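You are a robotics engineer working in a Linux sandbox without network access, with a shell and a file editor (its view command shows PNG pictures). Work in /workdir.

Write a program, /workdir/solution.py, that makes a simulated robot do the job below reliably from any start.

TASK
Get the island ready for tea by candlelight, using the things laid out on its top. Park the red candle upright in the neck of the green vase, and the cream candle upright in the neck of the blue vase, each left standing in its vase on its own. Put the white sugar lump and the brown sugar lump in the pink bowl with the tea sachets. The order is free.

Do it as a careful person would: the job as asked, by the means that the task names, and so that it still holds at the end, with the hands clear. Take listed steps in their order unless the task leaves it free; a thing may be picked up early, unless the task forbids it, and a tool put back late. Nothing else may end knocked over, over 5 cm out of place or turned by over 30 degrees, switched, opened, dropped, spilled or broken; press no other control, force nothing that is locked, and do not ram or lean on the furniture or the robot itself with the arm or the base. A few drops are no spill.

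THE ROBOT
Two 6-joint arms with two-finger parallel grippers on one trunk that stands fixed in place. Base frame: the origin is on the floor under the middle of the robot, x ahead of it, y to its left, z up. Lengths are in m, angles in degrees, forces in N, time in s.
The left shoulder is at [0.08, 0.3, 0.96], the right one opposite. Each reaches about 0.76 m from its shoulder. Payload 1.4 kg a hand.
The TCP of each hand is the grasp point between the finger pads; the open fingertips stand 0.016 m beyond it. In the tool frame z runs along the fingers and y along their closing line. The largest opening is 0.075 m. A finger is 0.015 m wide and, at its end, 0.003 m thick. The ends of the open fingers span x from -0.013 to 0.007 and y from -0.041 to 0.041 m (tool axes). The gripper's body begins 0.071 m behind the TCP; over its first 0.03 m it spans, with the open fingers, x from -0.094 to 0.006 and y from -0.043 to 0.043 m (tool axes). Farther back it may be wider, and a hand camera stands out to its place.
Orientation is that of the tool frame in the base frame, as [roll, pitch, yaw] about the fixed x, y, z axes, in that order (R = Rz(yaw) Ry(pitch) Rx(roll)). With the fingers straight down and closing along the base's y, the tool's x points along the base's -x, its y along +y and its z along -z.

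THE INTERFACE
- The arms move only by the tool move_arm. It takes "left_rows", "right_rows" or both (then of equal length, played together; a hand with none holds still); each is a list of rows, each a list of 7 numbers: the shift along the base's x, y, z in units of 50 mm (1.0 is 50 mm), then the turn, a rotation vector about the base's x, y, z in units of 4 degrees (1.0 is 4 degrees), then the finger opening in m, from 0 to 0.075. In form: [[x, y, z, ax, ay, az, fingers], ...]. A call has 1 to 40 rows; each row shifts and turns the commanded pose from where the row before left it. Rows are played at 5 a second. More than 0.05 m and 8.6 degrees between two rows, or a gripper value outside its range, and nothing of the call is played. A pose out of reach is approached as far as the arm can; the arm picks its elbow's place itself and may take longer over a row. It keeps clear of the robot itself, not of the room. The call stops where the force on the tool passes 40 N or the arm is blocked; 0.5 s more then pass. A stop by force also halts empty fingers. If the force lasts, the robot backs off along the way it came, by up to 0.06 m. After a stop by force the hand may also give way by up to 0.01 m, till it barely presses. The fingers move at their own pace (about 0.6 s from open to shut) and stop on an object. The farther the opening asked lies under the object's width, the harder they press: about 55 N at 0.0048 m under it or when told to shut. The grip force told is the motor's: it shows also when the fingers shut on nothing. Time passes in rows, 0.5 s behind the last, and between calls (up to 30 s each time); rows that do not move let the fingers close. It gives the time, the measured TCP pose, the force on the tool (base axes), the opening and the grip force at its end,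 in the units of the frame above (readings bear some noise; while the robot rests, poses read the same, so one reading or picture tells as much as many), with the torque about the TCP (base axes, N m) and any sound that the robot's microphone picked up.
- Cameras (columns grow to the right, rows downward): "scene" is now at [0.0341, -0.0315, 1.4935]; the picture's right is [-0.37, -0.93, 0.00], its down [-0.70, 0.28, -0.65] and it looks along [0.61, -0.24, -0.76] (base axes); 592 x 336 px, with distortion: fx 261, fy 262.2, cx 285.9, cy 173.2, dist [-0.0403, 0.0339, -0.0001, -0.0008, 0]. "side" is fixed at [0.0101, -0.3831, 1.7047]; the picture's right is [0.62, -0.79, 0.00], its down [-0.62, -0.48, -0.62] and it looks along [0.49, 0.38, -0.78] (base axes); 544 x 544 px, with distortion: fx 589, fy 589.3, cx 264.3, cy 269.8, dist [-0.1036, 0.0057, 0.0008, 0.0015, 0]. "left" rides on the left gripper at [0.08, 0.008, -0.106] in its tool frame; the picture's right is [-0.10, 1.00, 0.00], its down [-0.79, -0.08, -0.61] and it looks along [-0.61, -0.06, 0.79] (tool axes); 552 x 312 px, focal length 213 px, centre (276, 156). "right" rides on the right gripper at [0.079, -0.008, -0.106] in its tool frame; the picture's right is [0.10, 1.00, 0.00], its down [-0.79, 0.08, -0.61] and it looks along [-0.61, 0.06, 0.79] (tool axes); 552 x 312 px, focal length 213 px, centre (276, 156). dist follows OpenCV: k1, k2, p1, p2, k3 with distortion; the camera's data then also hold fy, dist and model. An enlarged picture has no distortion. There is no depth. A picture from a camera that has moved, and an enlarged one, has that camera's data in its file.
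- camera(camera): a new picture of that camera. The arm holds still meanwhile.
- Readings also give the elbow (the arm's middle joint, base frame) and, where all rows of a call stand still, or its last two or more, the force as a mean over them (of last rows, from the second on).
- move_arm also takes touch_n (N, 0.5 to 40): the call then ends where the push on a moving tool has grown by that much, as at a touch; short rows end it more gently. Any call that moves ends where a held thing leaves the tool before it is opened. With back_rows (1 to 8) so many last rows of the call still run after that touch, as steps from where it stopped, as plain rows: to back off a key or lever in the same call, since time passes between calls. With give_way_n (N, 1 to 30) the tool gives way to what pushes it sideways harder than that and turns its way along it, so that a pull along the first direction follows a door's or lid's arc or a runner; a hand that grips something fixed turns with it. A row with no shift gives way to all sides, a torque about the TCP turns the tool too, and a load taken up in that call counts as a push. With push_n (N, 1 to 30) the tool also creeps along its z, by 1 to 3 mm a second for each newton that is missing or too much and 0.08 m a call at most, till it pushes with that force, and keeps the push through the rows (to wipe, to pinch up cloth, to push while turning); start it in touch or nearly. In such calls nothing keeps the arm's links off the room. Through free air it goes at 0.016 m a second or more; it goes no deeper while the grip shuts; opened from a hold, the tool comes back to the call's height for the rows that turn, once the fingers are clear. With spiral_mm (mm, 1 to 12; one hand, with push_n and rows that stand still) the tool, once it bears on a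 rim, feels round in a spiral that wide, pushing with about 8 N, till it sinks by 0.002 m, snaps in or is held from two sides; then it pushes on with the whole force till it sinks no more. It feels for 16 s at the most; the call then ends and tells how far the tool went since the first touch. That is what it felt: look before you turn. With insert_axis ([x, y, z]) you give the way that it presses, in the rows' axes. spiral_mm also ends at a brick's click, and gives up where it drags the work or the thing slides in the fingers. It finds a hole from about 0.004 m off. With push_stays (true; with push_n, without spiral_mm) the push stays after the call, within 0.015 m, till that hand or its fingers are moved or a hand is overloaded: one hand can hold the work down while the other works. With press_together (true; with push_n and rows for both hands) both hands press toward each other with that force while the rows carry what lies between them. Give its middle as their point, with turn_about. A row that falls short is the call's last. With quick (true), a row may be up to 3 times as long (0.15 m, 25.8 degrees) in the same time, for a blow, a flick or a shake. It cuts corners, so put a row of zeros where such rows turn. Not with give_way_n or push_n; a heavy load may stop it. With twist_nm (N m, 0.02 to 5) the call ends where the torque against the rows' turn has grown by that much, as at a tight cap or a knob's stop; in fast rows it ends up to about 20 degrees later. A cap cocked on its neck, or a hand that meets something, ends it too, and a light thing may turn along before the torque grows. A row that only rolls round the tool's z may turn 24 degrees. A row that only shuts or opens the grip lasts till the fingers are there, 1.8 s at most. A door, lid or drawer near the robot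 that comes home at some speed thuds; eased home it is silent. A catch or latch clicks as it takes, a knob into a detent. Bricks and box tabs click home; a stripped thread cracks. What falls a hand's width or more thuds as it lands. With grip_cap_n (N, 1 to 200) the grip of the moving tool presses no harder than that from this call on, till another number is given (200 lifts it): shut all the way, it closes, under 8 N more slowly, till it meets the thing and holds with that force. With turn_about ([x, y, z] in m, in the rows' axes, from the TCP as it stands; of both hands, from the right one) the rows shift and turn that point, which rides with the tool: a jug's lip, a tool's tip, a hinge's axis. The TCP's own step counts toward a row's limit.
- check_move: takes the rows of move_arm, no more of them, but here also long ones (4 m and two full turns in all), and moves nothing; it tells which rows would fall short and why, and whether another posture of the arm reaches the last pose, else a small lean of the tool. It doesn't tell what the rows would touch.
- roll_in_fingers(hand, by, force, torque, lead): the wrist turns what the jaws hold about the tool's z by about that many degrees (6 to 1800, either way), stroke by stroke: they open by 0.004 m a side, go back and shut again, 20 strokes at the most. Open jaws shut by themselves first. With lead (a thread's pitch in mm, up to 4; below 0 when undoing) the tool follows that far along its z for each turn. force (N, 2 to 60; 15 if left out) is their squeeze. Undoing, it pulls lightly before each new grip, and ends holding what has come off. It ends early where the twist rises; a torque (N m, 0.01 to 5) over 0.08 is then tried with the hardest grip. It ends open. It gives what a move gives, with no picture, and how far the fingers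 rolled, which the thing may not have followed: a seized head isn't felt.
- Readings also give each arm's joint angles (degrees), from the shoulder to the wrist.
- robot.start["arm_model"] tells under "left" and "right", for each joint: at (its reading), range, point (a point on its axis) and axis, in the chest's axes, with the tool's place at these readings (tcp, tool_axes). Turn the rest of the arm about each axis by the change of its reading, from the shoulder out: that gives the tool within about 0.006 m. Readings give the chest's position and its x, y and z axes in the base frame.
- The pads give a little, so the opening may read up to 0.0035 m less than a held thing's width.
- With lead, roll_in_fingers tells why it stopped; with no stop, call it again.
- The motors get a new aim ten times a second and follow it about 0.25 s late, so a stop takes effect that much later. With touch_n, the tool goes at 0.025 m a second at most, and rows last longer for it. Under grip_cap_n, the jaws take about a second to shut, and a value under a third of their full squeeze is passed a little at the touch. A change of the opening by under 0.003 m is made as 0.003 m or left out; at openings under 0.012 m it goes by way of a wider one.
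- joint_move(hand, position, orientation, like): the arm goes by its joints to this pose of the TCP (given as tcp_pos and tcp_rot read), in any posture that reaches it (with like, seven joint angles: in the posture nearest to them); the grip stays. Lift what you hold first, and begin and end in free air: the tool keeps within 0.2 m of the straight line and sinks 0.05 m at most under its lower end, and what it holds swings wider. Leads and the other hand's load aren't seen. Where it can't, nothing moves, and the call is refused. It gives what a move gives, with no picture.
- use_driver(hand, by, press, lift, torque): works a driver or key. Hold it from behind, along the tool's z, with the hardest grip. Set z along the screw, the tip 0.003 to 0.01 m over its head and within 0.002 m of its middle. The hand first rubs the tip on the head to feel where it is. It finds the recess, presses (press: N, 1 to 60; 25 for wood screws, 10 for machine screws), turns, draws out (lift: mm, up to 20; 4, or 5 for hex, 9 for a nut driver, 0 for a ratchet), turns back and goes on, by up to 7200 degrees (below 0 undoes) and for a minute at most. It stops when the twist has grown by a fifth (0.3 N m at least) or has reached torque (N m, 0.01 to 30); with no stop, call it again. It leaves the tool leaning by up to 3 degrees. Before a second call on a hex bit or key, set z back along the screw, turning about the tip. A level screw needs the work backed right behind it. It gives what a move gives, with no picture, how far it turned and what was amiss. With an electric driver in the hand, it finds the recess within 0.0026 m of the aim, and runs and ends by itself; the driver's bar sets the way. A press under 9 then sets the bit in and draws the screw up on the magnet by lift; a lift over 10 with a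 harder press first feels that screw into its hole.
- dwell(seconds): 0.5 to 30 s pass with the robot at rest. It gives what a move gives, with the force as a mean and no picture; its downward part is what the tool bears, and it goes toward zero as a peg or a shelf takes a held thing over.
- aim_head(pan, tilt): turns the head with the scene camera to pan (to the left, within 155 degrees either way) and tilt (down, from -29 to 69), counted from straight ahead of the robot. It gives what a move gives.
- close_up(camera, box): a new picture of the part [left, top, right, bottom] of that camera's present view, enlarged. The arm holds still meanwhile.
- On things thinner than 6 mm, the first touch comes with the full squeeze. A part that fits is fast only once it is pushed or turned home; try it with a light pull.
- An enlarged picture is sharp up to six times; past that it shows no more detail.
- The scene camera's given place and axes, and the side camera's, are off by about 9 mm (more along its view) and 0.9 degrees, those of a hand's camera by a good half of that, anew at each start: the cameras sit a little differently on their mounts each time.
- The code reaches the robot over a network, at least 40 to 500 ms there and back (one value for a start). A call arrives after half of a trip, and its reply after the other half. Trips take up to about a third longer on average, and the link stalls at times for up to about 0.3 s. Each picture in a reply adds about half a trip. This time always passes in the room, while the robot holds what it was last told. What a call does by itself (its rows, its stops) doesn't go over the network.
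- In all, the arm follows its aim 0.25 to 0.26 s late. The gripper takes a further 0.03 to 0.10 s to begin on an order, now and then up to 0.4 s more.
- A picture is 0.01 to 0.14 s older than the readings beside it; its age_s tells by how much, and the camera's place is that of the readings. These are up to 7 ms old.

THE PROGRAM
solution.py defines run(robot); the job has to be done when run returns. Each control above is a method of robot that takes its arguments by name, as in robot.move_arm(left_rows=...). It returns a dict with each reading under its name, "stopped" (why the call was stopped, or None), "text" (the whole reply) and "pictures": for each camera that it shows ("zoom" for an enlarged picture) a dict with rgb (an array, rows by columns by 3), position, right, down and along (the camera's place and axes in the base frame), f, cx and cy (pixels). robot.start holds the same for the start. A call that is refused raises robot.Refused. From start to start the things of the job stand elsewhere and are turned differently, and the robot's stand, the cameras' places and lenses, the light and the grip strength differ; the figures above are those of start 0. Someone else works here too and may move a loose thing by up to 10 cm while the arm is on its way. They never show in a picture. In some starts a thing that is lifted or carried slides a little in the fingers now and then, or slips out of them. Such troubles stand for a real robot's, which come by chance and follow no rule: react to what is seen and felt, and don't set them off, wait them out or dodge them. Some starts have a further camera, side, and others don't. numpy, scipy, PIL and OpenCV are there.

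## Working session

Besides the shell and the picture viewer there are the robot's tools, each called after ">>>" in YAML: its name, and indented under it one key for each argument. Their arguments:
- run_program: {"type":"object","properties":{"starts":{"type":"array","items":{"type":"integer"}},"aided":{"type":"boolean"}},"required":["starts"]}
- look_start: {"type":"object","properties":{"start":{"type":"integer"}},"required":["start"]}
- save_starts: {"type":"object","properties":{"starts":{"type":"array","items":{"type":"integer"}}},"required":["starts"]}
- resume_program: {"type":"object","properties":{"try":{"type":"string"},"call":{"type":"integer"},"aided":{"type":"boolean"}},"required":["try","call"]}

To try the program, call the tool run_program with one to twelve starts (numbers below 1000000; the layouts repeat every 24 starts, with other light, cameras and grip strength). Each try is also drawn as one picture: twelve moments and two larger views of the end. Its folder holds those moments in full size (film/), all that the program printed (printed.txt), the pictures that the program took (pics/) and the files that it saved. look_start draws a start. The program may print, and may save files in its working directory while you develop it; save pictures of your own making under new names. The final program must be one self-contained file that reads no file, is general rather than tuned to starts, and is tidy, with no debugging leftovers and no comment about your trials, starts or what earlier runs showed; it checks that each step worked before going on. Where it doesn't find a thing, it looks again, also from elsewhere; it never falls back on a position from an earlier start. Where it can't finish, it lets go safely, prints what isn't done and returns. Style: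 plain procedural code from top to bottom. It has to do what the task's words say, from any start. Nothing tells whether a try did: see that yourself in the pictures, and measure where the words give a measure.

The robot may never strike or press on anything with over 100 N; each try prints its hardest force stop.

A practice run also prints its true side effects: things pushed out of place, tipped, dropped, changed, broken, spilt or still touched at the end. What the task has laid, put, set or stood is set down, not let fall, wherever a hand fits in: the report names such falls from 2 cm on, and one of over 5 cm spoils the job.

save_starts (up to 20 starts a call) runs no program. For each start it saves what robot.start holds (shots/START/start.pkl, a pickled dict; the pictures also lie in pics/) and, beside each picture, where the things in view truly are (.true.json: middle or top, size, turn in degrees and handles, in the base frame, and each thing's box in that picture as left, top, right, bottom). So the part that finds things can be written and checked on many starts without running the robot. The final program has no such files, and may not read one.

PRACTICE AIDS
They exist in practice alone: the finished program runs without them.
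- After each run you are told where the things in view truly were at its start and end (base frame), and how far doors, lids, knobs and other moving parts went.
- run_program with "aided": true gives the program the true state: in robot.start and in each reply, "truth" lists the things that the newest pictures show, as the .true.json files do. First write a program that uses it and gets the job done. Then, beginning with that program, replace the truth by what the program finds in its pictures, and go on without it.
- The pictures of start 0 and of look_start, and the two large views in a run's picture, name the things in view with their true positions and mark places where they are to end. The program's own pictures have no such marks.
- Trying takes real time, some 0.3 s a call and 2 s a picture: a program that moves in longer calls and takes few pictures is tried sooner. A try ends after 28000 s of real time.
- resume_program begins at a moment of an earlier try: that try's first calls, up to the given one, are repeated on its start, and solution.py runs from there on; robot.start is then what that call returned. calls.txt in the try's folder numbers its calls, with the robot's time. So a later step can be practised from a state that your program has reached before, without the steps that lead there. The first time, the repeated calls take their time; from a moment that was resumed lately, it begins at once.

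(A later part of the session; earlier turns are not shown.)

View /tmp/v/m0.png

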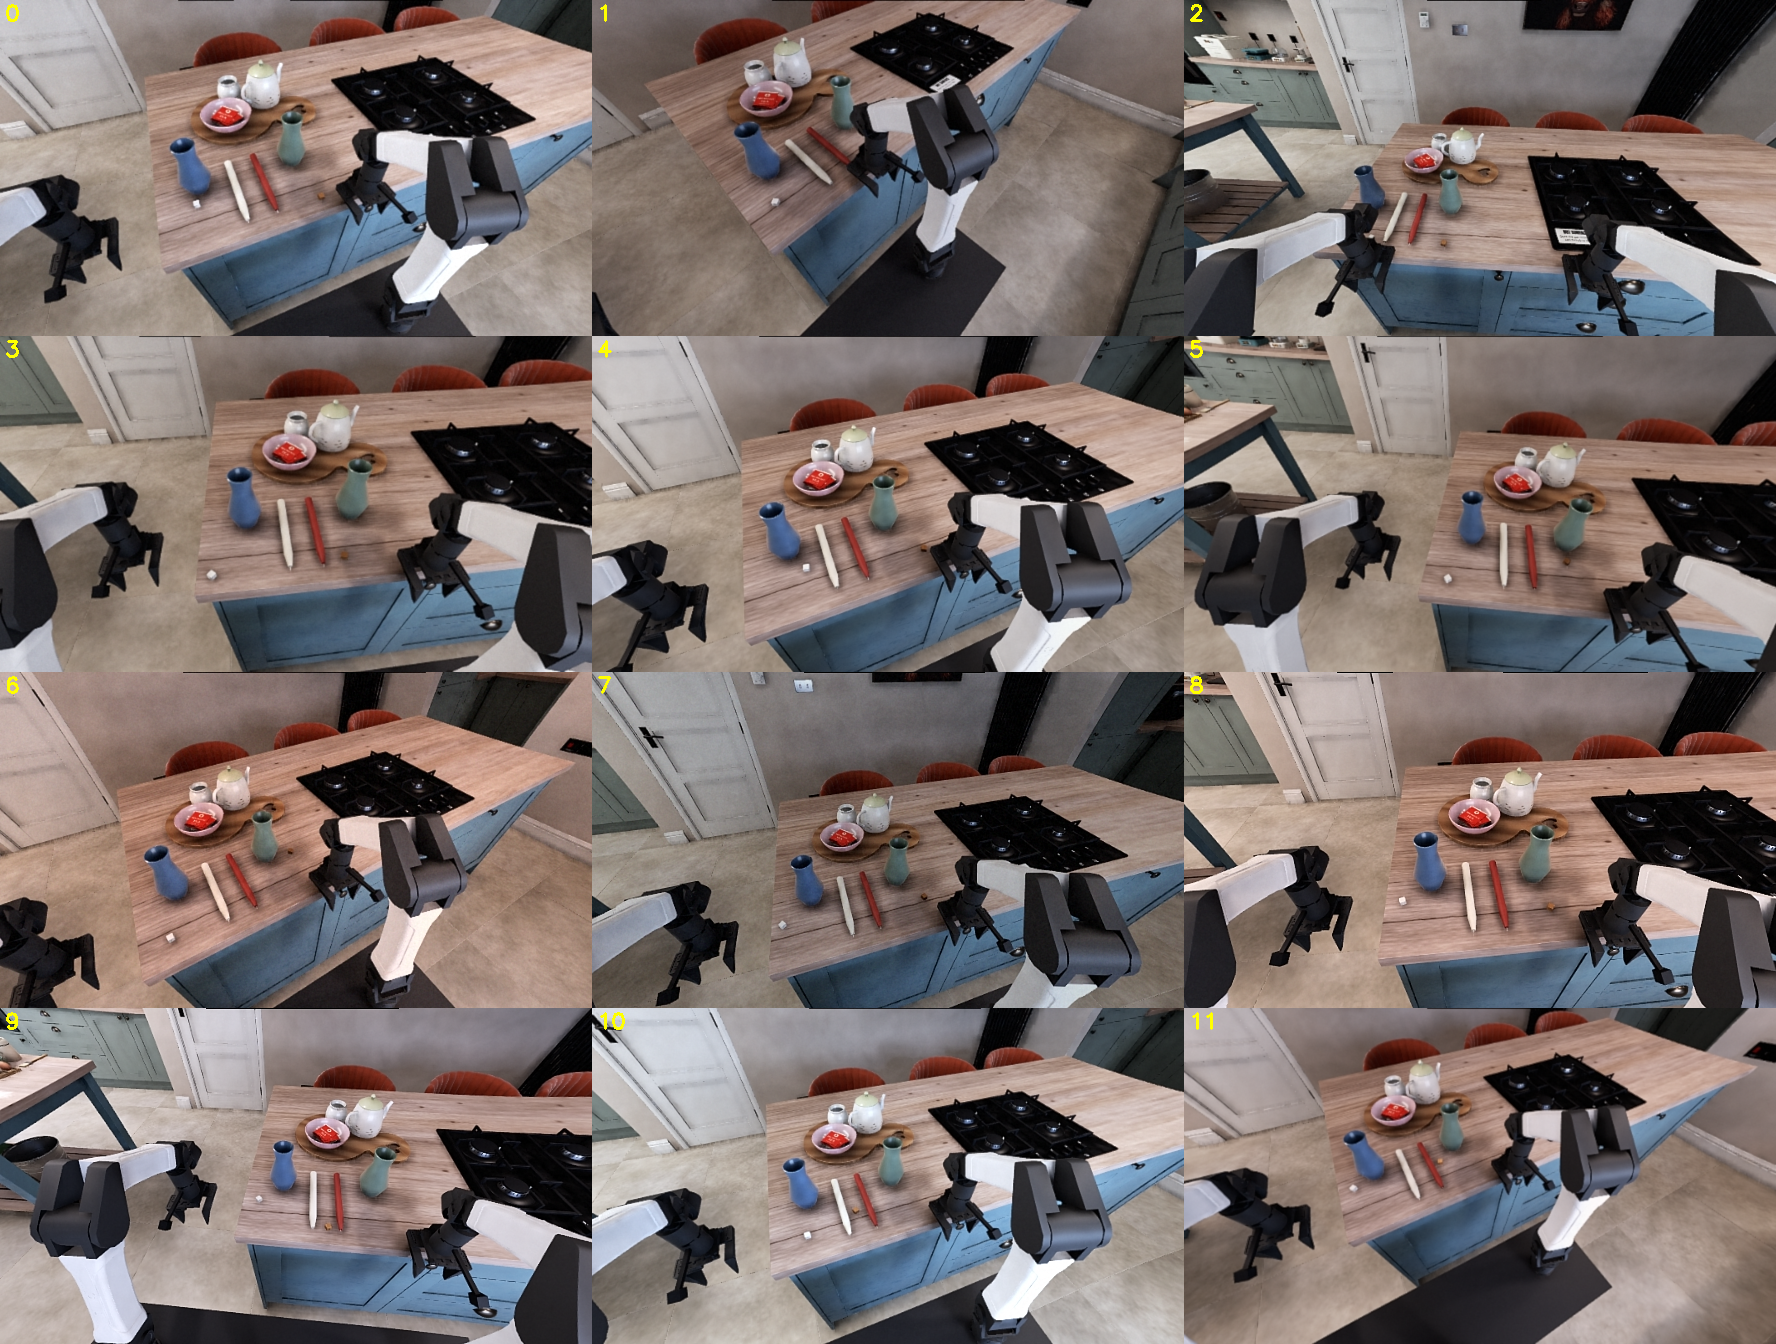

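View /tmp/v/m1.png

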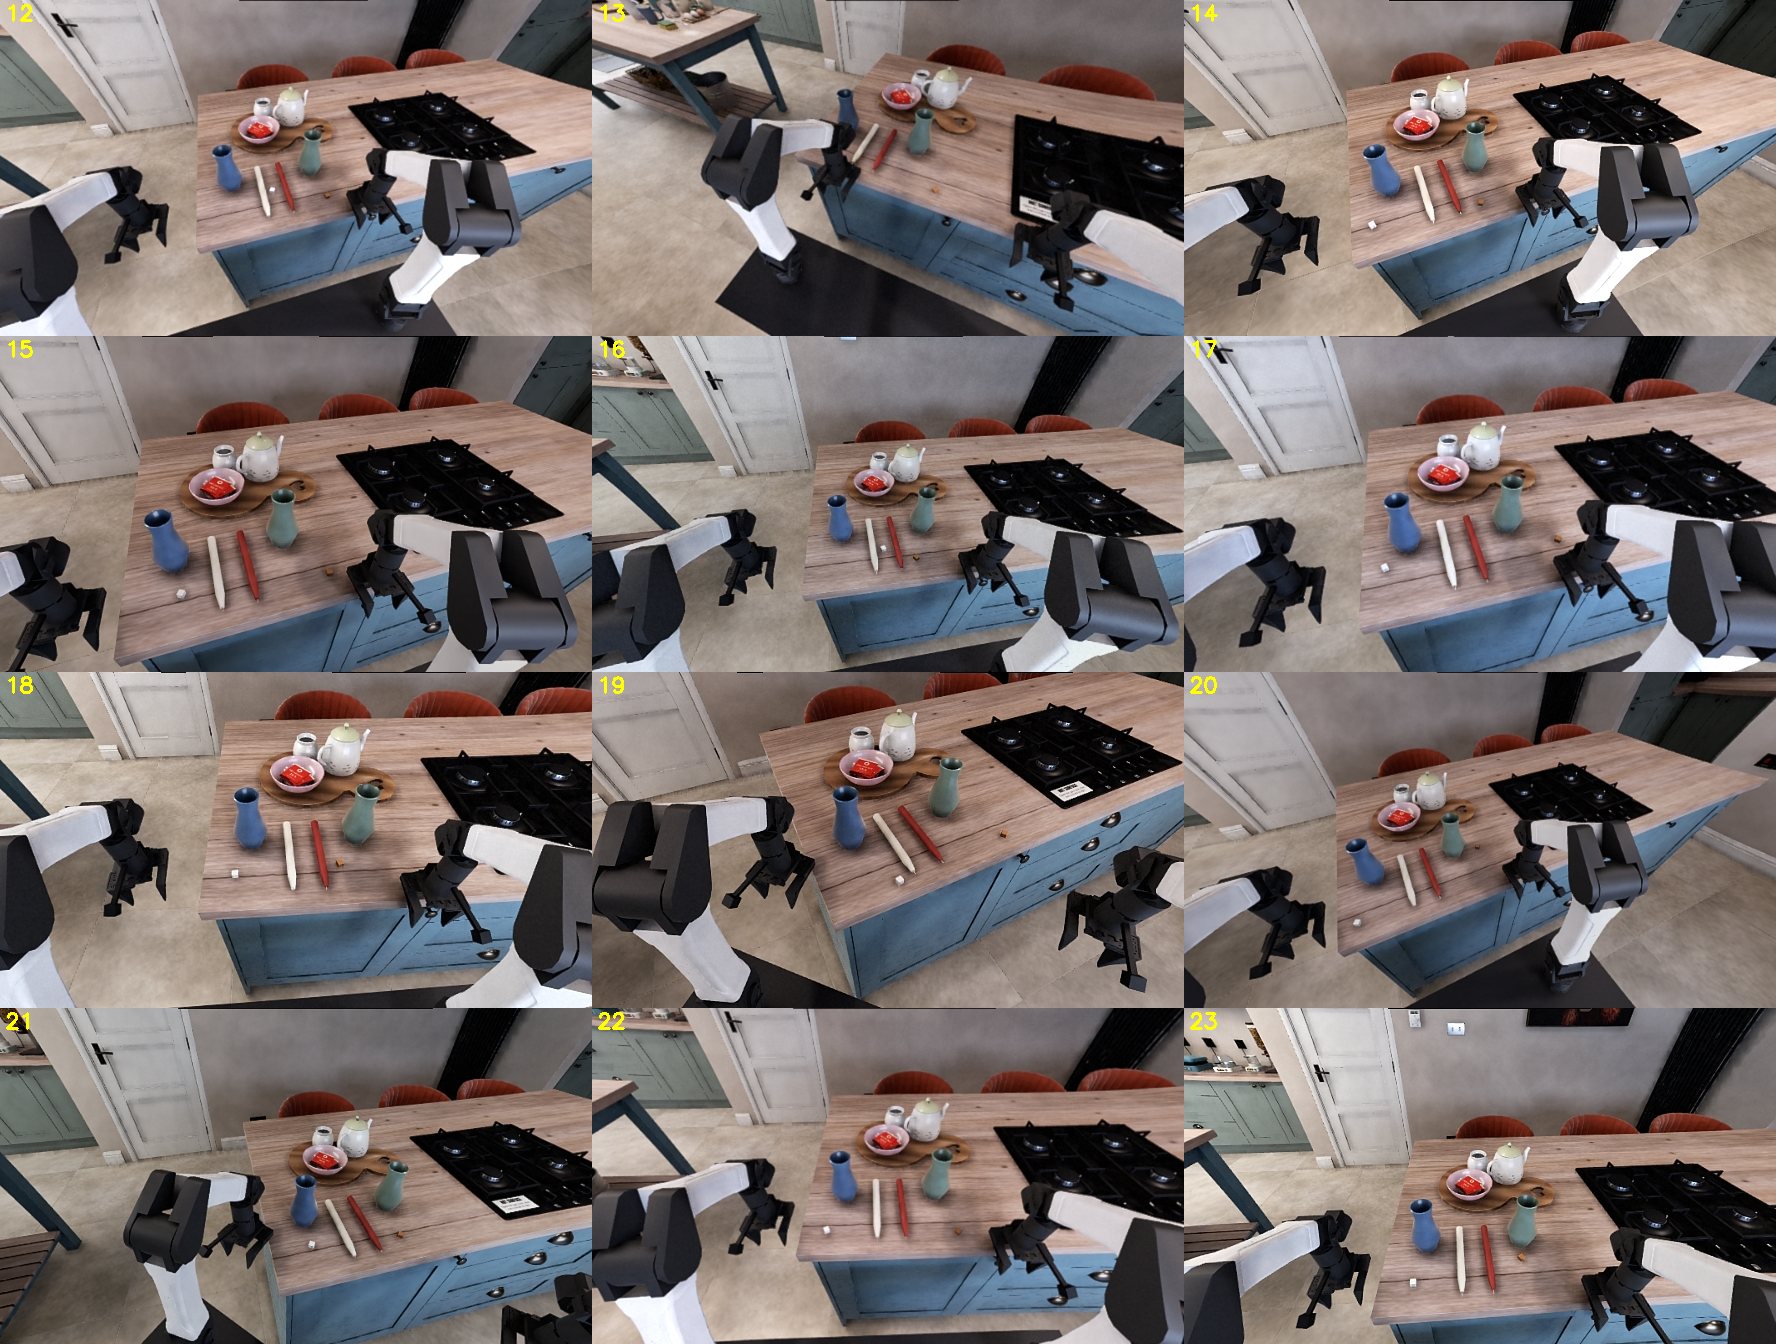

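```bash
cd /workdir; mkdir -p dev; cat > solution.py <<'E'
import numpy as np, pickle
from scipy.spatial.transform import Rotation as Rot
def show(r, tag):
    print('==',tag, r.get('stopped'))
    print(r['text'])
def proj(c,P):
    d=np.array(P)-c['position']; z=d@c['along']
    return np.array([c['cx']+c['f']*(d@c['right'])/z, c['cy']+c['f']*(d@c['down'])/z])
def run(robot):
    log=[]
    up=[[0,0,1,0,0,0,0.075]]*5
    r=robot.move_arm(left_rows=up,right_rows=up); show(r,'up'); print(r.keys(), list(r['pictures'])); log.append(r)
    r=robot.move_arm(left_rows=[[0,0,0,0,0,0,0.075]],right_rows=[[0,0,0,0,0,0,0.075]]); show(r,'zero'); log.append(r)
    r=robot.move_arm(left_rows=[[0,0,0,0,0,0,0.075]],right_rows=[[0,0,0,0,0,0,0.075]]); show(r,'zero'); log.append(r)
    r=robot.check_move(right_rows=[[10,0,0,0,0,0,0.075]]); show(r,'check'); print(r.keys())
    r=robot.aim_head(pan=-10,tilt=45); show(r,'head'); print(list(r['pictures'])); log.append(r)
    r=robot.camera(camera='scene'); log.append(r); show(r,'cam')
    c=r['pictures']['scene']
    for P,h in [((0.55,0.04,0.99),45),((0.55,-0.25,0.99),45),((0.48,-0.1,0.92),55),((0.78,-0.12,0.96),60),((0.768,-0.105,0.96),30),((0.42,-0.1,0.92),28),((0.383,-0.27,0.917),25)]:
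        u=proj(c,P)
        r=robot.close_up(camera='scene',box=[int(u[0]-h),int(u[1]-h),int(u[0]+h),int(u[1]+h)]); log.append(r)
        z=r['pictures']['zoom']; print({k:(v.shape if k=='rgb' else v) for k,v in z.items()})
    show(r,'zoom')
    r=robot.close_up(camera='scene',box=[150,100,400,240]); log.append(r)
    z=r['pictures']['zoom']; print({k:(v.shape if k=='rgb' else v) for k,v in z.items()})
    c=robot.camera(camera='side')['pictures']['side']
    for P,h in [((0.55,0.04,0.99),60),((0.768,-0.105,0.96),55)]:
        u=proj(c,P)
        r=robot.close_up(camera='side',box=[int(u[0]-h),int(u[1]-h),int(u[0]+h),int(u[1]+h)]); log.append(r)
    r=robot.close_up(camera='left',box=[100,60,460,312]); log.append(r)
    z=r['pictures']['zoom']; print({k:(v.shape if k=='rgb' else v) for k,v in z.items()})
    print(r.get('truth'))
    pickle.dump(log,open('log.pkl','wb'))
E
```

```text
(no output)
```

>>> run_program:
  starts: [0]
  aided: true

```text
start 0: the program ran to its end; ended at 6 s after 18 calls; force stops 0; side effects: none; picture: runs/003_start0/film.png
truly, at the start (base frame, m): dinner candle middle [0.495, -0.14, 0.92], turned -180.0 degrees; dinner candle middle [0.495, -0.06, 0.92], turned -180.0 degrees; vase top [0.55, 0.04, 0.914], turned -180.0 degrees; sugar lump middle [0.485, 0.054, 0.917], turned 90.0 degrees; tea bowl middle [0.768, -0.105, 0.955], turned 180.0 degrees; brown sugar lump middle [0.383, -0.27, 0.917], turned -94.0 degrees; vase middle [0.55, -0.25, 0.99], turned -180.0 degrees; vase middle [0.55, 0.04, 0.99], turned -180.0 degrees; near island cupboard door middle [0.375, -0.175, 0.508], turned to 0.0 degrees (shut 0.0, open 100.0)
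truly, at the end (base frame, m): dinner candle middle [0.495, -0.14, 0.92], turned -180.0 degrees; vase top [0.55, -0.25, 0.914], turned -180.0 degrees; dinner candle middle [0.495, -0.06, 0.92], turned -180.0 degrees; vase top [0.55, 0.04, 0.914], turned -180.0 degrees; sugar lump middle [0.485, 0.054, 0.917], turned 90.0 degrees; tea bowl middle [0.768, -0.105, 0.955], turned 180.0 degrees; brown sugar lump middle [0.383, -0.27, 0.917], turned -94.0 degrees; vase middle [0.55, -0.25, 0.99], turned -180.0 degrees; vase middle [0.55, 0.04, 0.99], turned -180.0 degrees
truly, parts that move: near island cupboard door turns from 0 (shut) to 100 (open) degrees: 0 at the start, 0 to 0 on the way, 0 at the end
]), 'f': 726.6, 'cx': 317.9, 'cy': 285.0, 'age_s': 0.026, 'rgb': (335, 592, 3)}
{'position': array([ 0.0429, -0.0157,  1.4999]), 'right': array([-0.1739, -0.9848,  0.    ]), 'down': array([-0.697 ,  0.1231, -0.7064]), 'along': array([ 0.6957, -0.1228, -0.7078]), 'f': 1457.2, 'cx': 362.3, 'cy': 391.1, 'age_s': 0.036, 'rgb': (335, 592, 3)}
{'position': array([ 0.0429, -0.0157,  1.4999]), 'right': array([-0.1739, -0.9848,  0.    ]), 'down': array([-0.697 ,  0.1231, -0.7064]), 'along': array([ 0.6957, -0.1228, -0.7078]), 'f': 1557.5, 'cx': 259.1, 'cy': -141.7, 'age_s': 0.024, 'rgb': (335, 592, 3)}
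{'position': array([ 0.0429, -0.0157,  1.4999]), 'right': array([-0.1739, -0.9848,  0.    ]), 'down': array([-0.697 ,  0.1231, -0.7064]), 'along': array([ 0.6957, -0.1228, -0.7078]), 'f': 1733.7, 'cx': -192.9, 'cy': -197.7, 'age_s': 0.044, 'rgb': (335, 592, 3)}
== zoom None
6.64 times; it has an f, cx and cy of its own
{'position': array([ 0.0429, -0.0157,  1.4999]), 'right': array([-0.1739, -0.9848,  0.    ]), 'down': array([-0.697 ,  0.1231, -0.7064]), 'along': array([ 0.6957, -0.1228, -0.7078]), 'f': 612.4, 'cx': 321.5, 'cy': 174.7, 'age_s': 0.044, 'rgb': (335, 592, 3)}
{'position': array([0.3172, 0.3101, 1.1158]), 'right': array([0.0955, 0.9955, 0.0025]), 'down': array([ 0.7841, -0.0769,  0.6159]), 'along': array([ 0.6132, -0.0569, -0.7878]), 'f': 264.2, 'cx': 271.0, 'cy': 118.9, 'age_s': 0.036, 'rgb': (312, 552, 3)}
[{'name': 'dinner candle', 'centre': [0.495, -0.14, 0.92], 'size': [0.21, 0.02, 0.02], 'yaw': -180.0, 'tilt': 0, 'foot_top_z': [0.91, 0.93]}, {'name': 'dinner candle', 'centre': [0.495, -0.06, 0.92], 'size': [0.21, 0.02, 0.02], 'yaw': -180.0, 'tilt': 0, 'foot_top_z': [0.91, 0.93]}, {'name': 'vase', 'top': [0.55, 0.04, 0.914], 'size': [0.042, 0.042], 'yaw': -180.0}, {'name': 'sugar lump', 'centre': [0.485, 0.054, 0.917], 'size': [0.016, 0.016, 0.014], 'yaw': 90.0, 'tilt': 0, 'foot_top_z': [0.91, 0.924]}, {'name': 'tea bowl', 'centre': [0.768, -0.105, 0.955], 'size': [0.168, 0.164, 0.057], 'yaw': 180.0, 'tilt': 0, 'foot_top_z': [0.926, 0.983]}, {'name': 'brown sugar lump', 'centre': [0.383, -0.27, 0.917], 'size': [0.016, 0.016, 0.014], 'yaw': -94.0, 'tilt': 0, 'foot_top_z': [0.91, 0.924]}, {'name': 'vase', 'centre': [0.55, -0.25, 0.99], 'size': [0.09, 0.088, 0.161], 'yaw': -180.0, 'tilt': 0, 'foot_top_z': [0.91, 1.071]}, {'name': 'vase', 'centre': [0.55, 0.04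, 0.99], 'size': [0.09, 0.088, 0.161], 'yaw': -180.0, 'tilt': 0, 'foot_top_z': [0.91, 1.071]}]
```

```bash
cd /workdir; ls -R runs/003_start0 | head -80; cat runs/003_start0/calls.txt; cut -c1-260 runs/003_start0/printed.txt | head -120
```

```text
runs/003_start0:
calls.txt
film
film.png
log.pkl
pics
printed.txt
solution.py

runs/003_start0/film:
00_0s.png
01_0s.png
02_0s.png
03_4s.png
04_4s.png
05_4s.png
06_4s.png
07_4s.png
08_4s.png
09_6s.png
10_6s.png
11_6s.png

runs/003_start0/pics:
000_left.json
000_left.png
000_right.json
000_right.png
000_scene.json
000_scene.png
000_side.json
000_side.png
006_scene.json
006_scene.png
007_zoom.json
007_zoom.png
008_zoom.json
008_zoom.png
009_zoom.json
009_zoom.png
010_zoom.json
010_zoom.png
011_zoom.json
011_zoom.png
012_zoom.json
012_zoom.png
013_zoom.json
013_zoom.png
014_zoom.json
014_zoom.png
015_side.json
015_side.png
016_zoom.json
016_zoom.png
017_zoom.json
017_zoom.png
018_zoom.json
018_zoom.png
1 1.2 s move_arm
2 2.0 s move_arm
3 2.7 s move_arm
4 2.8 s check_move
5 4.0 s aim_head
6 4.1 s camera
7 4.2 s close_up
8 4.3 s close_up
9 4.5 s close_up
10 4.6 s close_up
11 4.7 s close_up
12 4.8 s close_up
13 4.9 s close_up
14 5.0 s close_up
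15 5.1 s camera
16 5.2 s close_up
17 5.3 s close_up
18 5.5 s close_up
== up None
t: 1.2
left_tcp_pos: [0.3967, 0.3029, 1.0093]
left_tcp_rot: [179.9, 0.2, -179.9]
left_contact_force: [-4.7, 0.2, -3.1]
left_moment: [0.02, -0.05, 0.01]
left_gripper_width: 0.075
left_finger_force: 0.0
left_joint angles: [-0.4, 25.3, 0.0, 66.7, 87.7, 90.1, -0.3]
left_elbow: [0.1927, 0.3012, 1.1991]
left hand out of reach, approached as far as the arm can: row 3 (row 3: joint 4 at its end (1 is at the shoulder); short by 0.026 m and 0.0 degrees)
right_tcp_pos: [0.2904, -0.3762, 1.0324]
right_tcp_rot: [-179.6, -0.2, 179.6]
right_contact_force: [-6.1, 1.4, -3.4]
right_moment: [0.0, 0.0, -0.01]
right_gripper_width: 0.075
right_finger_force: 0.1
right_joint angles: [-15.3, 3.9, 0.0, 88.6, 87.6, 90.5, -14.9]
right_elbow: [0.097, -0.3101, 1.2228]
left joints allow a turn about the tool's z of: [120.0, -120.0]
right joints allow a turn about the tool's z of: [130.0, -90.0]
chest position: [0.0002, 0.0, 0.9599]
chest axes: [[1.0, 0.0, 0.0], [0.0, 1.0, 0.0], [0.0, 0.0, 1.0]]
head pan, tilt: [-21.5, 49.2]
dict_keys(['stopped', 'text', 't', 'left_tcp_pos', 'left_tcp_rot', 'left_contact_force', 'left_moment', 'left_gripper_width', 'left_finger_force', 'left_joint angles', 'left_elbow', 'left hand out of reach, approached as far as the arm can', 'right_tcp_pos', '
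== zero None
t: 2.0
left_tcp_pos: [0.3967, 0.3029, 1.0093]
left_tcp_rot: [179.9, 0.2, -179.9]
left_contact_force: [-2.8, 0.3, -2.0]
left_mean force: [-3.64, 0.15, -2.06]
left_moment: [0.04, -0.04, 0.02]
left_gripper_width: 0.075
left_finger_force: 0.1
left_joint angles: [-0.4, 25.3, 0.0, 66.7, 87.7, 90.1, -0.3]
left_elbow: [0.1927, 0.3012, 1.1991]
right_tcp_pos: [0.2903, -0.3763, 1.0325]
right_tcp_rot: [-179.6, -0.2, 179.6]
right_contact_force: [-1.7, 1.1, -2.1]
right_mean force: [-1.47, 1.21, -1.64]
right_moment: [0.01, 0.0, -0.01]
right_gripper_width: 0.075
right_finger_force: 0.1
right_joint angles: [-15.3, 3.9, 0.0, 88.6, 87.6, 90.5, -14.9]
right_elbow: [0.097, -0.3101, 1.2228]
left joints allow a turn about the tool's z of: [120.0, -120.0]
right joints allow a turn about the tool's z of: [130.0, -90.0]
chest position: [0.0002, 0.0, 0.9599]
chest axes: [[1.0, 0.0, 0.0], [0.0, 1.0, 0.0], [0.0, 0.0, 1.0]]
head pan, tilt: [-21.5, 49.2]
== zero None
t: 2.7
left_tcp_pos: [0.3968, 0.3029, 1.0093]
left_tcp_rot: [179.9, 0.2, -179.9]
left_contact_force: [-3.3, 0.2, -2.4]
left_mean force: [-3.27, -0.14, -1.87]
left_moment: [0.0, -0.05, 0.01]
left_gripper_width: 0.075
left_finger_force: 0.0
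left_joint angles: [-0.4, 25.3, 0.0, 66.7, 87.7, 90.1, -0.3]
left_elbow: [0.1927, 0.3012, 1.1991]
right_tcp_pos: [0.2904, -0.3763, 1.0326]
right_tcp_rot: [-179.6, -0.2, 179.6]
right_contact_force: [-2.4, 1.6, -2.2]
right_mean force: [-1.64, 1.29, -1.88]
right_moment: [0.04, -0.01, 0.02]
right_gripper_width: 0.075
right_finger_force: 0.1
right_joint angles: [-15.3, 3.9, 0.0, 88.6, 87.6, 90.5, -14.9]
right_elbow: [0.097, -0.3101, 1.2228]
left joints allow a turn about the tool's z of: [120.0, -120.0]
right joints allow a turn about the tool's z of: [130.0, -90.0]
chest position: [0.0002, 0.0, 0.9599]
chest axes: [[1.0, 0.0, 0.0], [0.0, 1.0, 0.0], [0.0, 0.0, 1.0]]
head pan, tilt: [-21.5, 49.2]
== check None
right hand would fall short: row 1 (row 1: joint 4 at its end (1 is at the shoulder); short by 0.48 m and 0.0 degrees; no clear posture reaches the last pose from here)
dict_keys(['stopped', 'text', 'right hand would fall short', 'truth', 'pictures'])
== head None
t: 4.0
left_tcp_pos: [0.3968, 0.3029, 1.0094]
left_tcp_rot: [179.9, 0.2, -179.9]
left_contact_force: [-3.6, 0.5, -2.4]
left_moment: [-0.01, -0.04, 0.03]
left_gripper_width: 0.075
left_finger_force: 0.0
left_joint angles: [-0.4, 25.3, 0.0, 66.7, 87.7, 90.1, -0.3]
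left_elbow: [0.1927, 0.3012, 1.1991]
right_tcp_pos: [0.2904, -0.3764, 1.0326]
right_tcp_rot: [-179.6, -0.2, 179.6]
right_contact_force: [-2.1, 1.5, -2.0]
right_moment: [0.0, -0.03, -0.03]
right_gripper_width: 0.075
right_finger_force: 0.0
right_joint angles: [-15.3, 3.9, 0.0, 88.6, 87.6, 90.5, -14.9]
right_elbow: [0.097, -0.3101, 1.2228]
chest position: [0.0002, 0.0, 0.9599]
chest axes: [[1.0, 0.0, 0.0], [0.0, 1.0, 0.0], [0.0, 0.0, 1.0]]
head pan, tilt: [-10.0, 45.1]
[]
== cam None
taken
{'position': array([ 0.0429, -0.0157,  1.4999]), 'right': array([-0.1739, -0.9848,  0.    ]), 'down': array([-0.697 ,  0.1231, -0.7064]), 'along': array([ 0.6957, -0.1228, -0.7078]), 'f': 969.2, 'cx': 493.2, 'cy': 149.3, 'age_s': 0.041, 'rgb': (335, 592, 3)}
{'position': array([ 0.0429, -0.0157,  1.4999]), 'right': array([-0.1739, -0.9848,  0.    ]), 'down': array([-0.697 ,  0.1231, -0.7064]), 'along': array([ 0.6957, -0.1228, -0.7078]), 'f': 968.4, 'cx': 108.7, 'cy': 197.7, 'age_s': 0.028, 'rgb': (335, 592, 3)}
{'position': array([ 0.0429, -0.0157,  1.4999]), 'right': array([-0.1739, -0.9848,  0.    ]), 'down': array([-0.697 ,  0.1231, -0.7064]), 'along': array([ 0.6957, -0.1228, -0.7078]), 'f': 793.6, 'cx': 289.3, 'cy': 64.1, 'age_s': 0.026, 'rgb': (335, 592, 3)}
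{'position': array([ 0.0429, -0.0157,  1.4999]), 'right': array([-0.1739, -0.9848,  0.    ]), 'down': array([-0.697 ,  0.1231, -0.7064]), 'along': array([ 0.6957, -0.1228, -0.7078]), 'f': 726.6, 'cx': 317.9, 'cy': 285.0, 'age_s': 0.026, 'rgb': (335, 592, 3)}
{'position': array([ 0.0429, -0.0157,  1.4999]), 'right': array([-0.1739, -0.9848,  0.    ]), 'down': array([-0.697 ,  0.1231, -0.7064]), 'along': array([ 0.6957, -0.1228, -0.7078]), 'f': 1457.2, 'cx': 362.3, 'cy': 391.1, 'age_s': 0.036, 'rgb': (335, 592, 3)}
{'position': array([ 0.0429, -0.0157,  1.4999]), 'right': array([-0.1739, -0.9848,  0.    ]), 'down': array([-0.697 ,  0.1231, -0.7064]), 'along': array([ 0.6957, -0.1228, -0.7078]), 'f': 1557.5, 'cx': 259.1, 'cy': -141.7, 'age_s': 0.024, 'rgb': (335, 592, 3)}
{'position': array([ 0.0429, -0.0157,  1.4999]), 'right': array([-0.1739, -0.9848,  0.    ]), 'down': array([-0.697 ,  0.1231, -0.7064]), 'along': array([ 0.6957, -0.1228, -0.7078]), 'f': 1733.7, 'cx': -192.9, 'cy': -197.7, 'age_s': 0.044, 'rgb': (335, 592, 3)
== zoom None
6.64 times; it has an f, cx and cy of its own
{'position': array([ 0.0429, -0.0157,  1.4999]), 'right': array([-0.1739, -0.9848,  0.    ]), 'down': array([-0.697 ,  0.1231, -0.7064]), 'along': array([ 0.6957, -0.1228, -0.7078]), 'f': 612.4, 'cx': 321.5, 'cy': 174.7, 'age_s': 0.044, 'rgb': (335, 592, 3)}
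{'position': array([0.3172, 0.3101, 1.1158]), 'right': array([0.0955, 0.9955, 0.0025]), 'down': array([ 0.7841, -0.0769,  0.6159]), 'along': array([ 0.6132, -0.0569, -0.7878]), 'f': 264.2, 'cx': 271.0, 'cy': 118.9, 'age_s': 0.036, 'rgb': (312, 552, 3)}
[{'name': 'dinner candle', 'centre': [0.495, -0.14, 0.92], 'size': [0.21, 0.02, 0.02], 'yaw': -180.0, 'tilt': 0, 'foot_top_z': [0.91, 0.93]}, {'name': 'dinner candle', 'centre': [0.495, -0.06, 0.92], 'size': [0.21, 0.02, 0.02], 'yaw': -180.0, 'tilt': 0, 'foot_
```

```bash
cd /workdir; cat > dev/mont.py <<'E'
#!/usr/bin/env python3
"""mont.py out cols scale files..."""
import sys,cv2,numpy as np,os
out,cols,sc=sys.argv[1],int(sys.argv[2]),float(sys.argv[3])
ims=[]
for f in sys.argv[4:]:
    im=cv2.imread(f)
    if sc!=1: im=cv2.resize(im,None,fx=sc,fy=sc,interpolation=cv2.INTER_CUBIC if sc>1 else cv2.INTER_AREA)
    cv2.putText(im,os.path.basename(f)[:-4],(3,13),0,0.45,(0,255,255),1)
    ims.append(im)
H=max(i.shape[0] for i in ims);W=max(i.shape[1] for i in ims)
rows=(len(ims)+cols-1)//cols
m=np.zeros((rows*H,cols*W,3),np.uint8)
for k,i in enumerate(ims): m[k//cols*H:k//cols*H+i.shape[0],k%cols*W:k%cols*W+i.shape[1]]=i
cv2.imwrite(out,m)
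E
P=runs/003_start0/pics; python3 dev/mont.py /tmp/v/a.png 3 1 $P/007_zoom.png $P/008_zoom.png $P/009_zoom.png $P/010_zoom.png $P/011_zoom.png $P/012_zoom.png $P/013_zoom.png $P/014_zoom.png $P/018_zoom.png;  python3 dev/mont.py /tmp/v/b.png 2 1 $P/016_zoom.png $P/017_zoom.png
```

```text
(no output)
```

View /tmp/v/a.png

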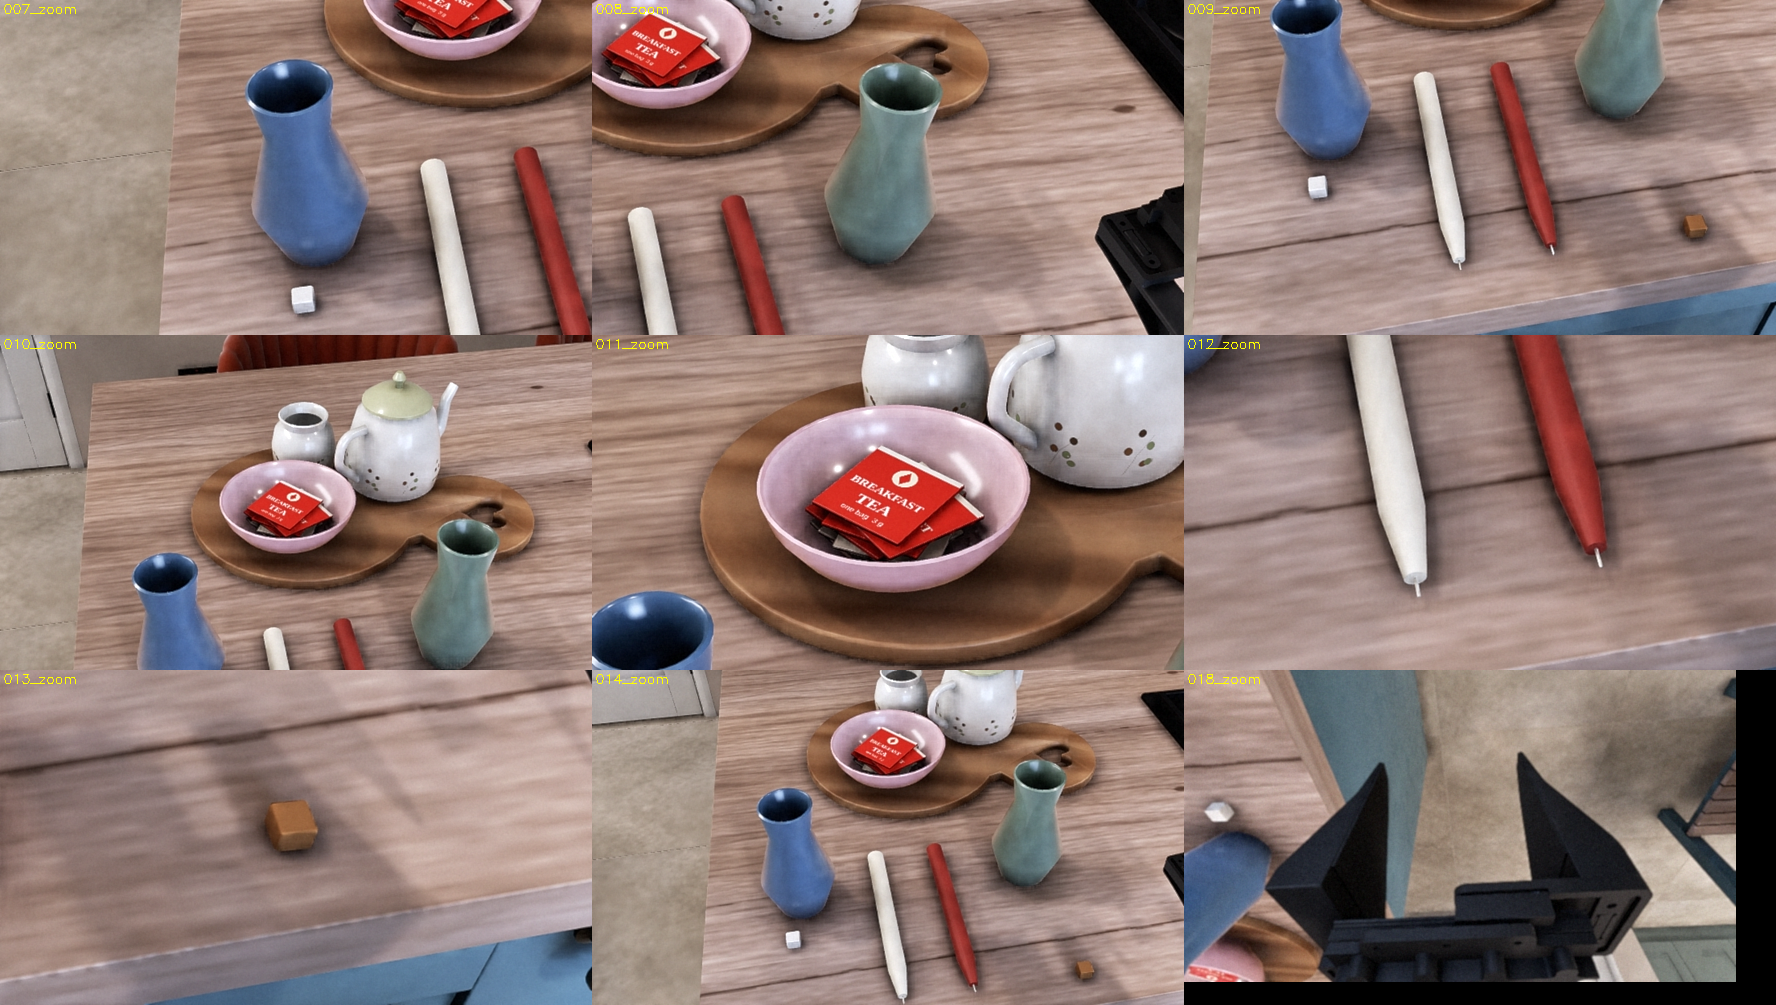

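View /tmp/v/b.png

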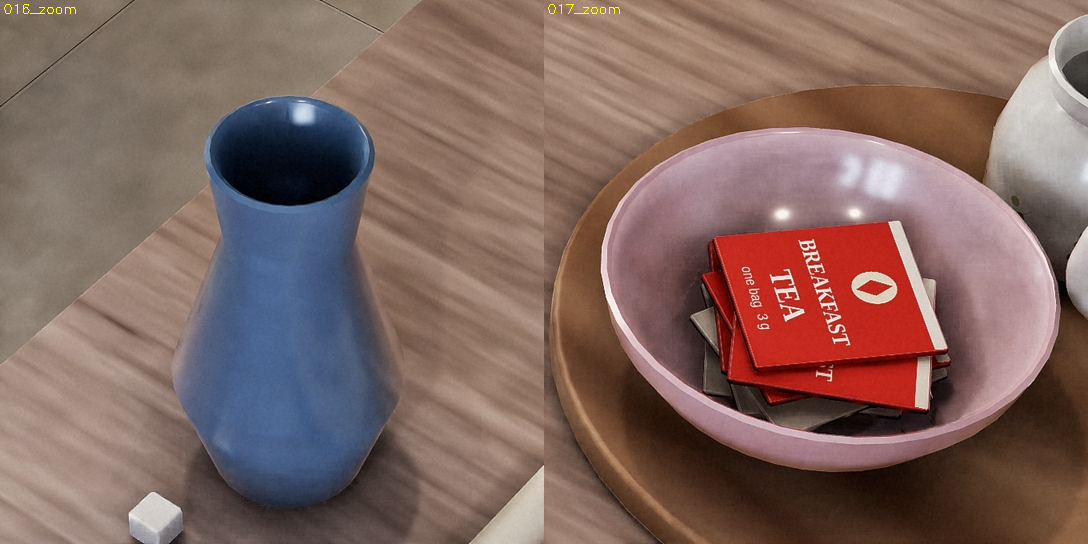

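```bash
cd /workdir; cat > dev/kin.py <<'E'
import numpy as np
from scipy.spatial.transform import Rotation as Rot
MOUNT={'left':np.array([0.06,0.3,0.96]),'right':np.array([0.06,-0.3,0.96])}
UPPER,FORE,BEND,WRIST=0.264,0.2522,np.radians(13.76),0.0738
TCP=np.array([0.0436,0,0.1666])
LOW=np.radians([-140,-88,2,-88,-88,-118]);HIGH=np.radians([140,118,175,88,88,118])
def turn(axis,a):
    a=np.asarray(a,float);R=np.zeros(a.shape+(3,3));i,j=(axis+1)%3,(axis+2)%3
    R[...,axis,axis]=1;R[...,i,i]=R[...,j,j]=np.cos(a);R[...,j,i]=np.sin(a);R[...,i,j]=-np.sin(a);return R
def chain(hand,q):
    q=np.asarray(q,float);H=turn(2,q[...,0])
    sh=MOUNT[hand]+0.02*H[...,0]
    el=sh+UPPER*(H@turn(1,q[...,1]))[...,2]
    wr=el+FORE*(H@turn(1,q[...,1]+q[...,2]-BEND))[...,2]
    A=H@turn(1,q[...,1:4].sum(-1))
    kn=wr+WRIST*A[...,2]
    R=A@turn(0,q[...,4])@turn(2,q[...,5])
    return sh,el,wr,kn,kn+R@TCP,R
def fk(hand,q): return chain(hand,q)[4:]
def ik(hand,p,R):
    kn=p-R@TCP-MOUNT[hand]
    h=np.arctan2(kn[...,1],kn[...,0]);L=turn(2,-h)@R
    q5=-np.arcsin(np.clip(L[...,1,2],-1,1));s=np.arctan2(L[...,0,2],L[...,2,2])
    q6=np.arctan2(L[...,1,0],L[...,1,1])
    r=np.hypot(kn[...,0],kn[...,1])-0.02-WRIST*np.sin(s);z=kn[...,2]-WRIST*np.cos(s)
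    c=(r*r+z*z-UPPER**2-FORE**2)/(2*UPPER*FORE);e=np.arccos(np.clip(c,-1,1))
    q2=np.arctan2(r,z)-np.arctan2(FORE*np.sin(e),UPPER+FORE*np.cos(e));q3=e+BEND
    q4=(s-q2-q3+np.pi)%(2*np.pi)-np.pi
    q=np.stack([h,q2,q3,q4,q5,q6],-1)
    slack=np.minimum(np.minimum(q-LOW,HIGH-q).min(-1),np.where(c<1,e,-1))
    return q,slack
def pose(r,hand): return np.array(r[hand+'_tcp_pos']),Rot.from_euler('xyz',r[hand+'_tcp_rot'],degrees=True).as_matrix()
def proj(c,P):
    d=np.asarray(P)-c['position']; z=d@c['along']
    return np.stack([c['cx']+c['f']*(d@c['right'])/z, c['cy']+c.get('fy',c['f'])*(d@c['down'])/z],-1)
E
python3 - <<'E'
import sys,pickle; sys.path.insert(0,'dev')
from kin import *
np.set_printoptions(precision=2,suppress=True)
for i in [0,2,19]:
  s=pickle.load(open(f'shots/{i}/start.pkl','rb'))
  for h in ['left','right']:
    p,R=pose(s,h); q,sl=ik(h,p,R); print(np.degrees(q),s[h+'_joint angles'],np.abs(fk(h,q)[0]-p).max(),np.abs(fk(h,q)[1]-R).max())
s=pickle.load(open('runs/003_start0/log.pkl','rb'))
for h in ['left','right']:
    p,R=pose(s[0],h); q,sl=ik(h,p,R); print(np.degrees(q),s[0][h+'_joint angles'])
print(s[4]['truth'][:3])
E
cat dev/kin.py > solution.py; cat >> solution.py <<'E'
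import pickle
np.set_printoptions(precision=4,suppress=True,linewidth=200)
def run(robot):
    log=[]
    S={'r':robot.start}
    cmd={h:pose(robot.start,h) for h in MOUNT}
    def goq(hand,q1,w,step=6):
        p,R=cmd[hand]; q0=ik(hand,p,R)[0]
        n=max(2,int(np.ceil(np.abs(np.degrees(q1-q0)).max()/step*1.3)))
        P,RR=fk(hand,q0+np.linspace(0,1,n+1)[:,None]*(q1-q0))
        rows=[list((P[i+1]-P[i])/0.05)+list(np.degrees(Rot.from_matrix(RR[i+1]@RR[i].T).as_rotvec())/4)+[w] for i in range(n)]
        for k in range(0,n,40):
            r=robot.move_arm(**{hand+'_rows':rows[k:k+40]})
        cmd[hand]=(P[-1],RR[-1]); S['r']=r
        pm,Rm=pose(r,hand)
        print(hand,'q',np.degrees(q1).round(1),'qerr',np.degrees(ik(hand,pm,Rm)[0]-q1).round(1),'perr',(pm-P[-1])*1000,'F',r[hand+'_contact_force'],r['stopped'],r[hand+'_joint angles'],[k for k in r if 'reach' in k])
        return r
    up=[[0,0,0.8,0,0,0,0.075]]*3
    r=robot.move_arm(left_rows=up,right_rows=up)
    for h in cmd: cmd[h]=(cmd[h][0]+[0,0,0.12],cmd[h][1])
    goq('left',np.radians([35,-10,70,85,0,0]),0.075)
    goq('right',np.radians([-15,-10,70,85,0,0]),0.075)
    goq('right',np.radians([-15,10,70,75,0,0]),0.075)
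    for w in [0.075,0.05,0.02,0.0]:
        r=robot.move_arm(right_rows=[[0,0,0,0,0,0,w]]*4)
        z=robot.close_up(camera='right',box=[100,100,460,300])
        log.append(('fing',r,z['pictures']['zoom']))
    robot.aim_head(pan=-10,tilt=42)
    for q,w in [([-15,0,75,30,-80,0],0.075),([-15,0,75,30,-80,45],0.075),([-15,0,75,30,-80,90],0.075),([-15,0,75,30,-80,-45],0.075),([-15,0,75,30,-80,-90],0.075),([-15,0,75,30,-80,-45],0.02),([-15,0,75,30,-80,45],0.02),([-15,0,75,30,-80,-115],0.02)]:
        r=goq('right',np.radians(q),w)
        c=robot.camera(camera='scene')['pictures']['scene']
        p,R=pose(r,'right'); u=proj(c,p+R@[-0.02,0,-0.1])
        z=robot.close_up(camera='scene',box=[int(u[0]-110),int(u[1]-70),int(u[0]+110),int(u[1]+70)])
        s=robot.camera(camera='side')['pictures']['side']
        log.append(('geo',r,z['pictures']['zoom'],c,s))
    pickle.dump(log,open('log.pkl','wb'))
E
python3 - <<'E'
import sys; sys.path.insert(0,'/workdir/dev')
from kin import *
for q in [[-15,0,75,30,-80,0],[-15,-10,70,85,0,0],[-15,10,70,75,0,0]]: print(fk('right',np.radians(q)))
E
```

```text
[ 0.33 26.53 93.29 59.98 -0.1   0.33] [-0.3, 26.6, 0.0, 93.2, 60.0, 90.1, -0.3] 1.1102230246251565e-16 2.484991379336776e-16
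[-15.4    7.3  119.09  53.58   0.51 -15.  ] [-15.4, 7.4, 0.0, 119.0, 53.6, 90.5, -15.0] 1.1102230246251565e-16 2.220446049250313e-16
[ -0.11   7.71 118.28  53.91   0.2    0.19] [0.1, 7.9, 0.0, 118.2, 53.9, 89.8, -0.3] 1.1102230246251565e-16 2.220446049250313e-16
[ -0.16   7.92 118.3   53.48  -0.4   -0.36] [-0.2, 7.9, 0.0, 118.3, 53.5, 89.6, -0.4] 3.3306690738754696e-16 3.877106968808164e-16
[ 15.37   7.14 119.1   53.46  -0.33  15.87] [-15.4, 7.3, 0.0, 119.0, 53.5, 90.3, -15.9] 5.551115123125783e-17 4.453902524570452e-16
[-0.28 26.76 93.46 59.98 -0.3  -0.28] [-0.3, 26.8, 0.0, 93.4, 60.0, 89.7, -0.3] 1.1102230246251565e-16 2.645453300864631e-16
[ 0.41 25.22 66.87 87.71 -0.1   0.31] [-0.4, 25.3, 0.0, 66.7, 87.7, 90.1, -0.3]
[-15.34   3.8   88.7   87.59   0.44 -14.94] [-15.3, 3.9, 0.0, 88.6, 87.6, 90.5, -14.9]
[{'name': 'dinner candle', 'centre': [0.495, -0.14, 0.92], 'size': [0.21, 0.02, 0.02], 'yaw': -180.0, 'tilt': 0, 'foot_top_z': [0.91, 0.93]}, {'name': 'dinner candle', 'centre': [0.495, -0.06, 0.92], 'size': [0.21, 0.02, 0.02], 'yaw': -180.0, 'tilt': 0, 'foot_top_z': [0.91, 0.93]}, {'name': 'vase', 'top': [0.55, 0.04, 0.914], 'size': [0.042, 0.042], 'yaw': -180.0}]
(array([ 0.42028676, -0.22668185,  1.27664117]), array([[-0.25      , -0.87389469,  0.41690296],
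       [ 0.0669873 ,  0.4139332 ,  0.9078392 ],
       [-0.96592583,  0.254887  , -0.04494346]]))
(array([ 0.30967191, -0.36689939,  1.17248855]), array([[-0.79124012,  0.25881905,  0.55403229],
       [ 0.21201215,  0.96592583, -0.14845251],
       [-0.57357644,  0.        , -0.81915204]]))
(array([ 0.40652527, -0.39285117,  1.0852997 ]), array([[-0.8754261 ,  0.25881905,  0.40821789],
       [ 0.23456972,  0.96592583, -0.10938165],
       [-0.42261826,  0.        , -0.90630779]]))
```

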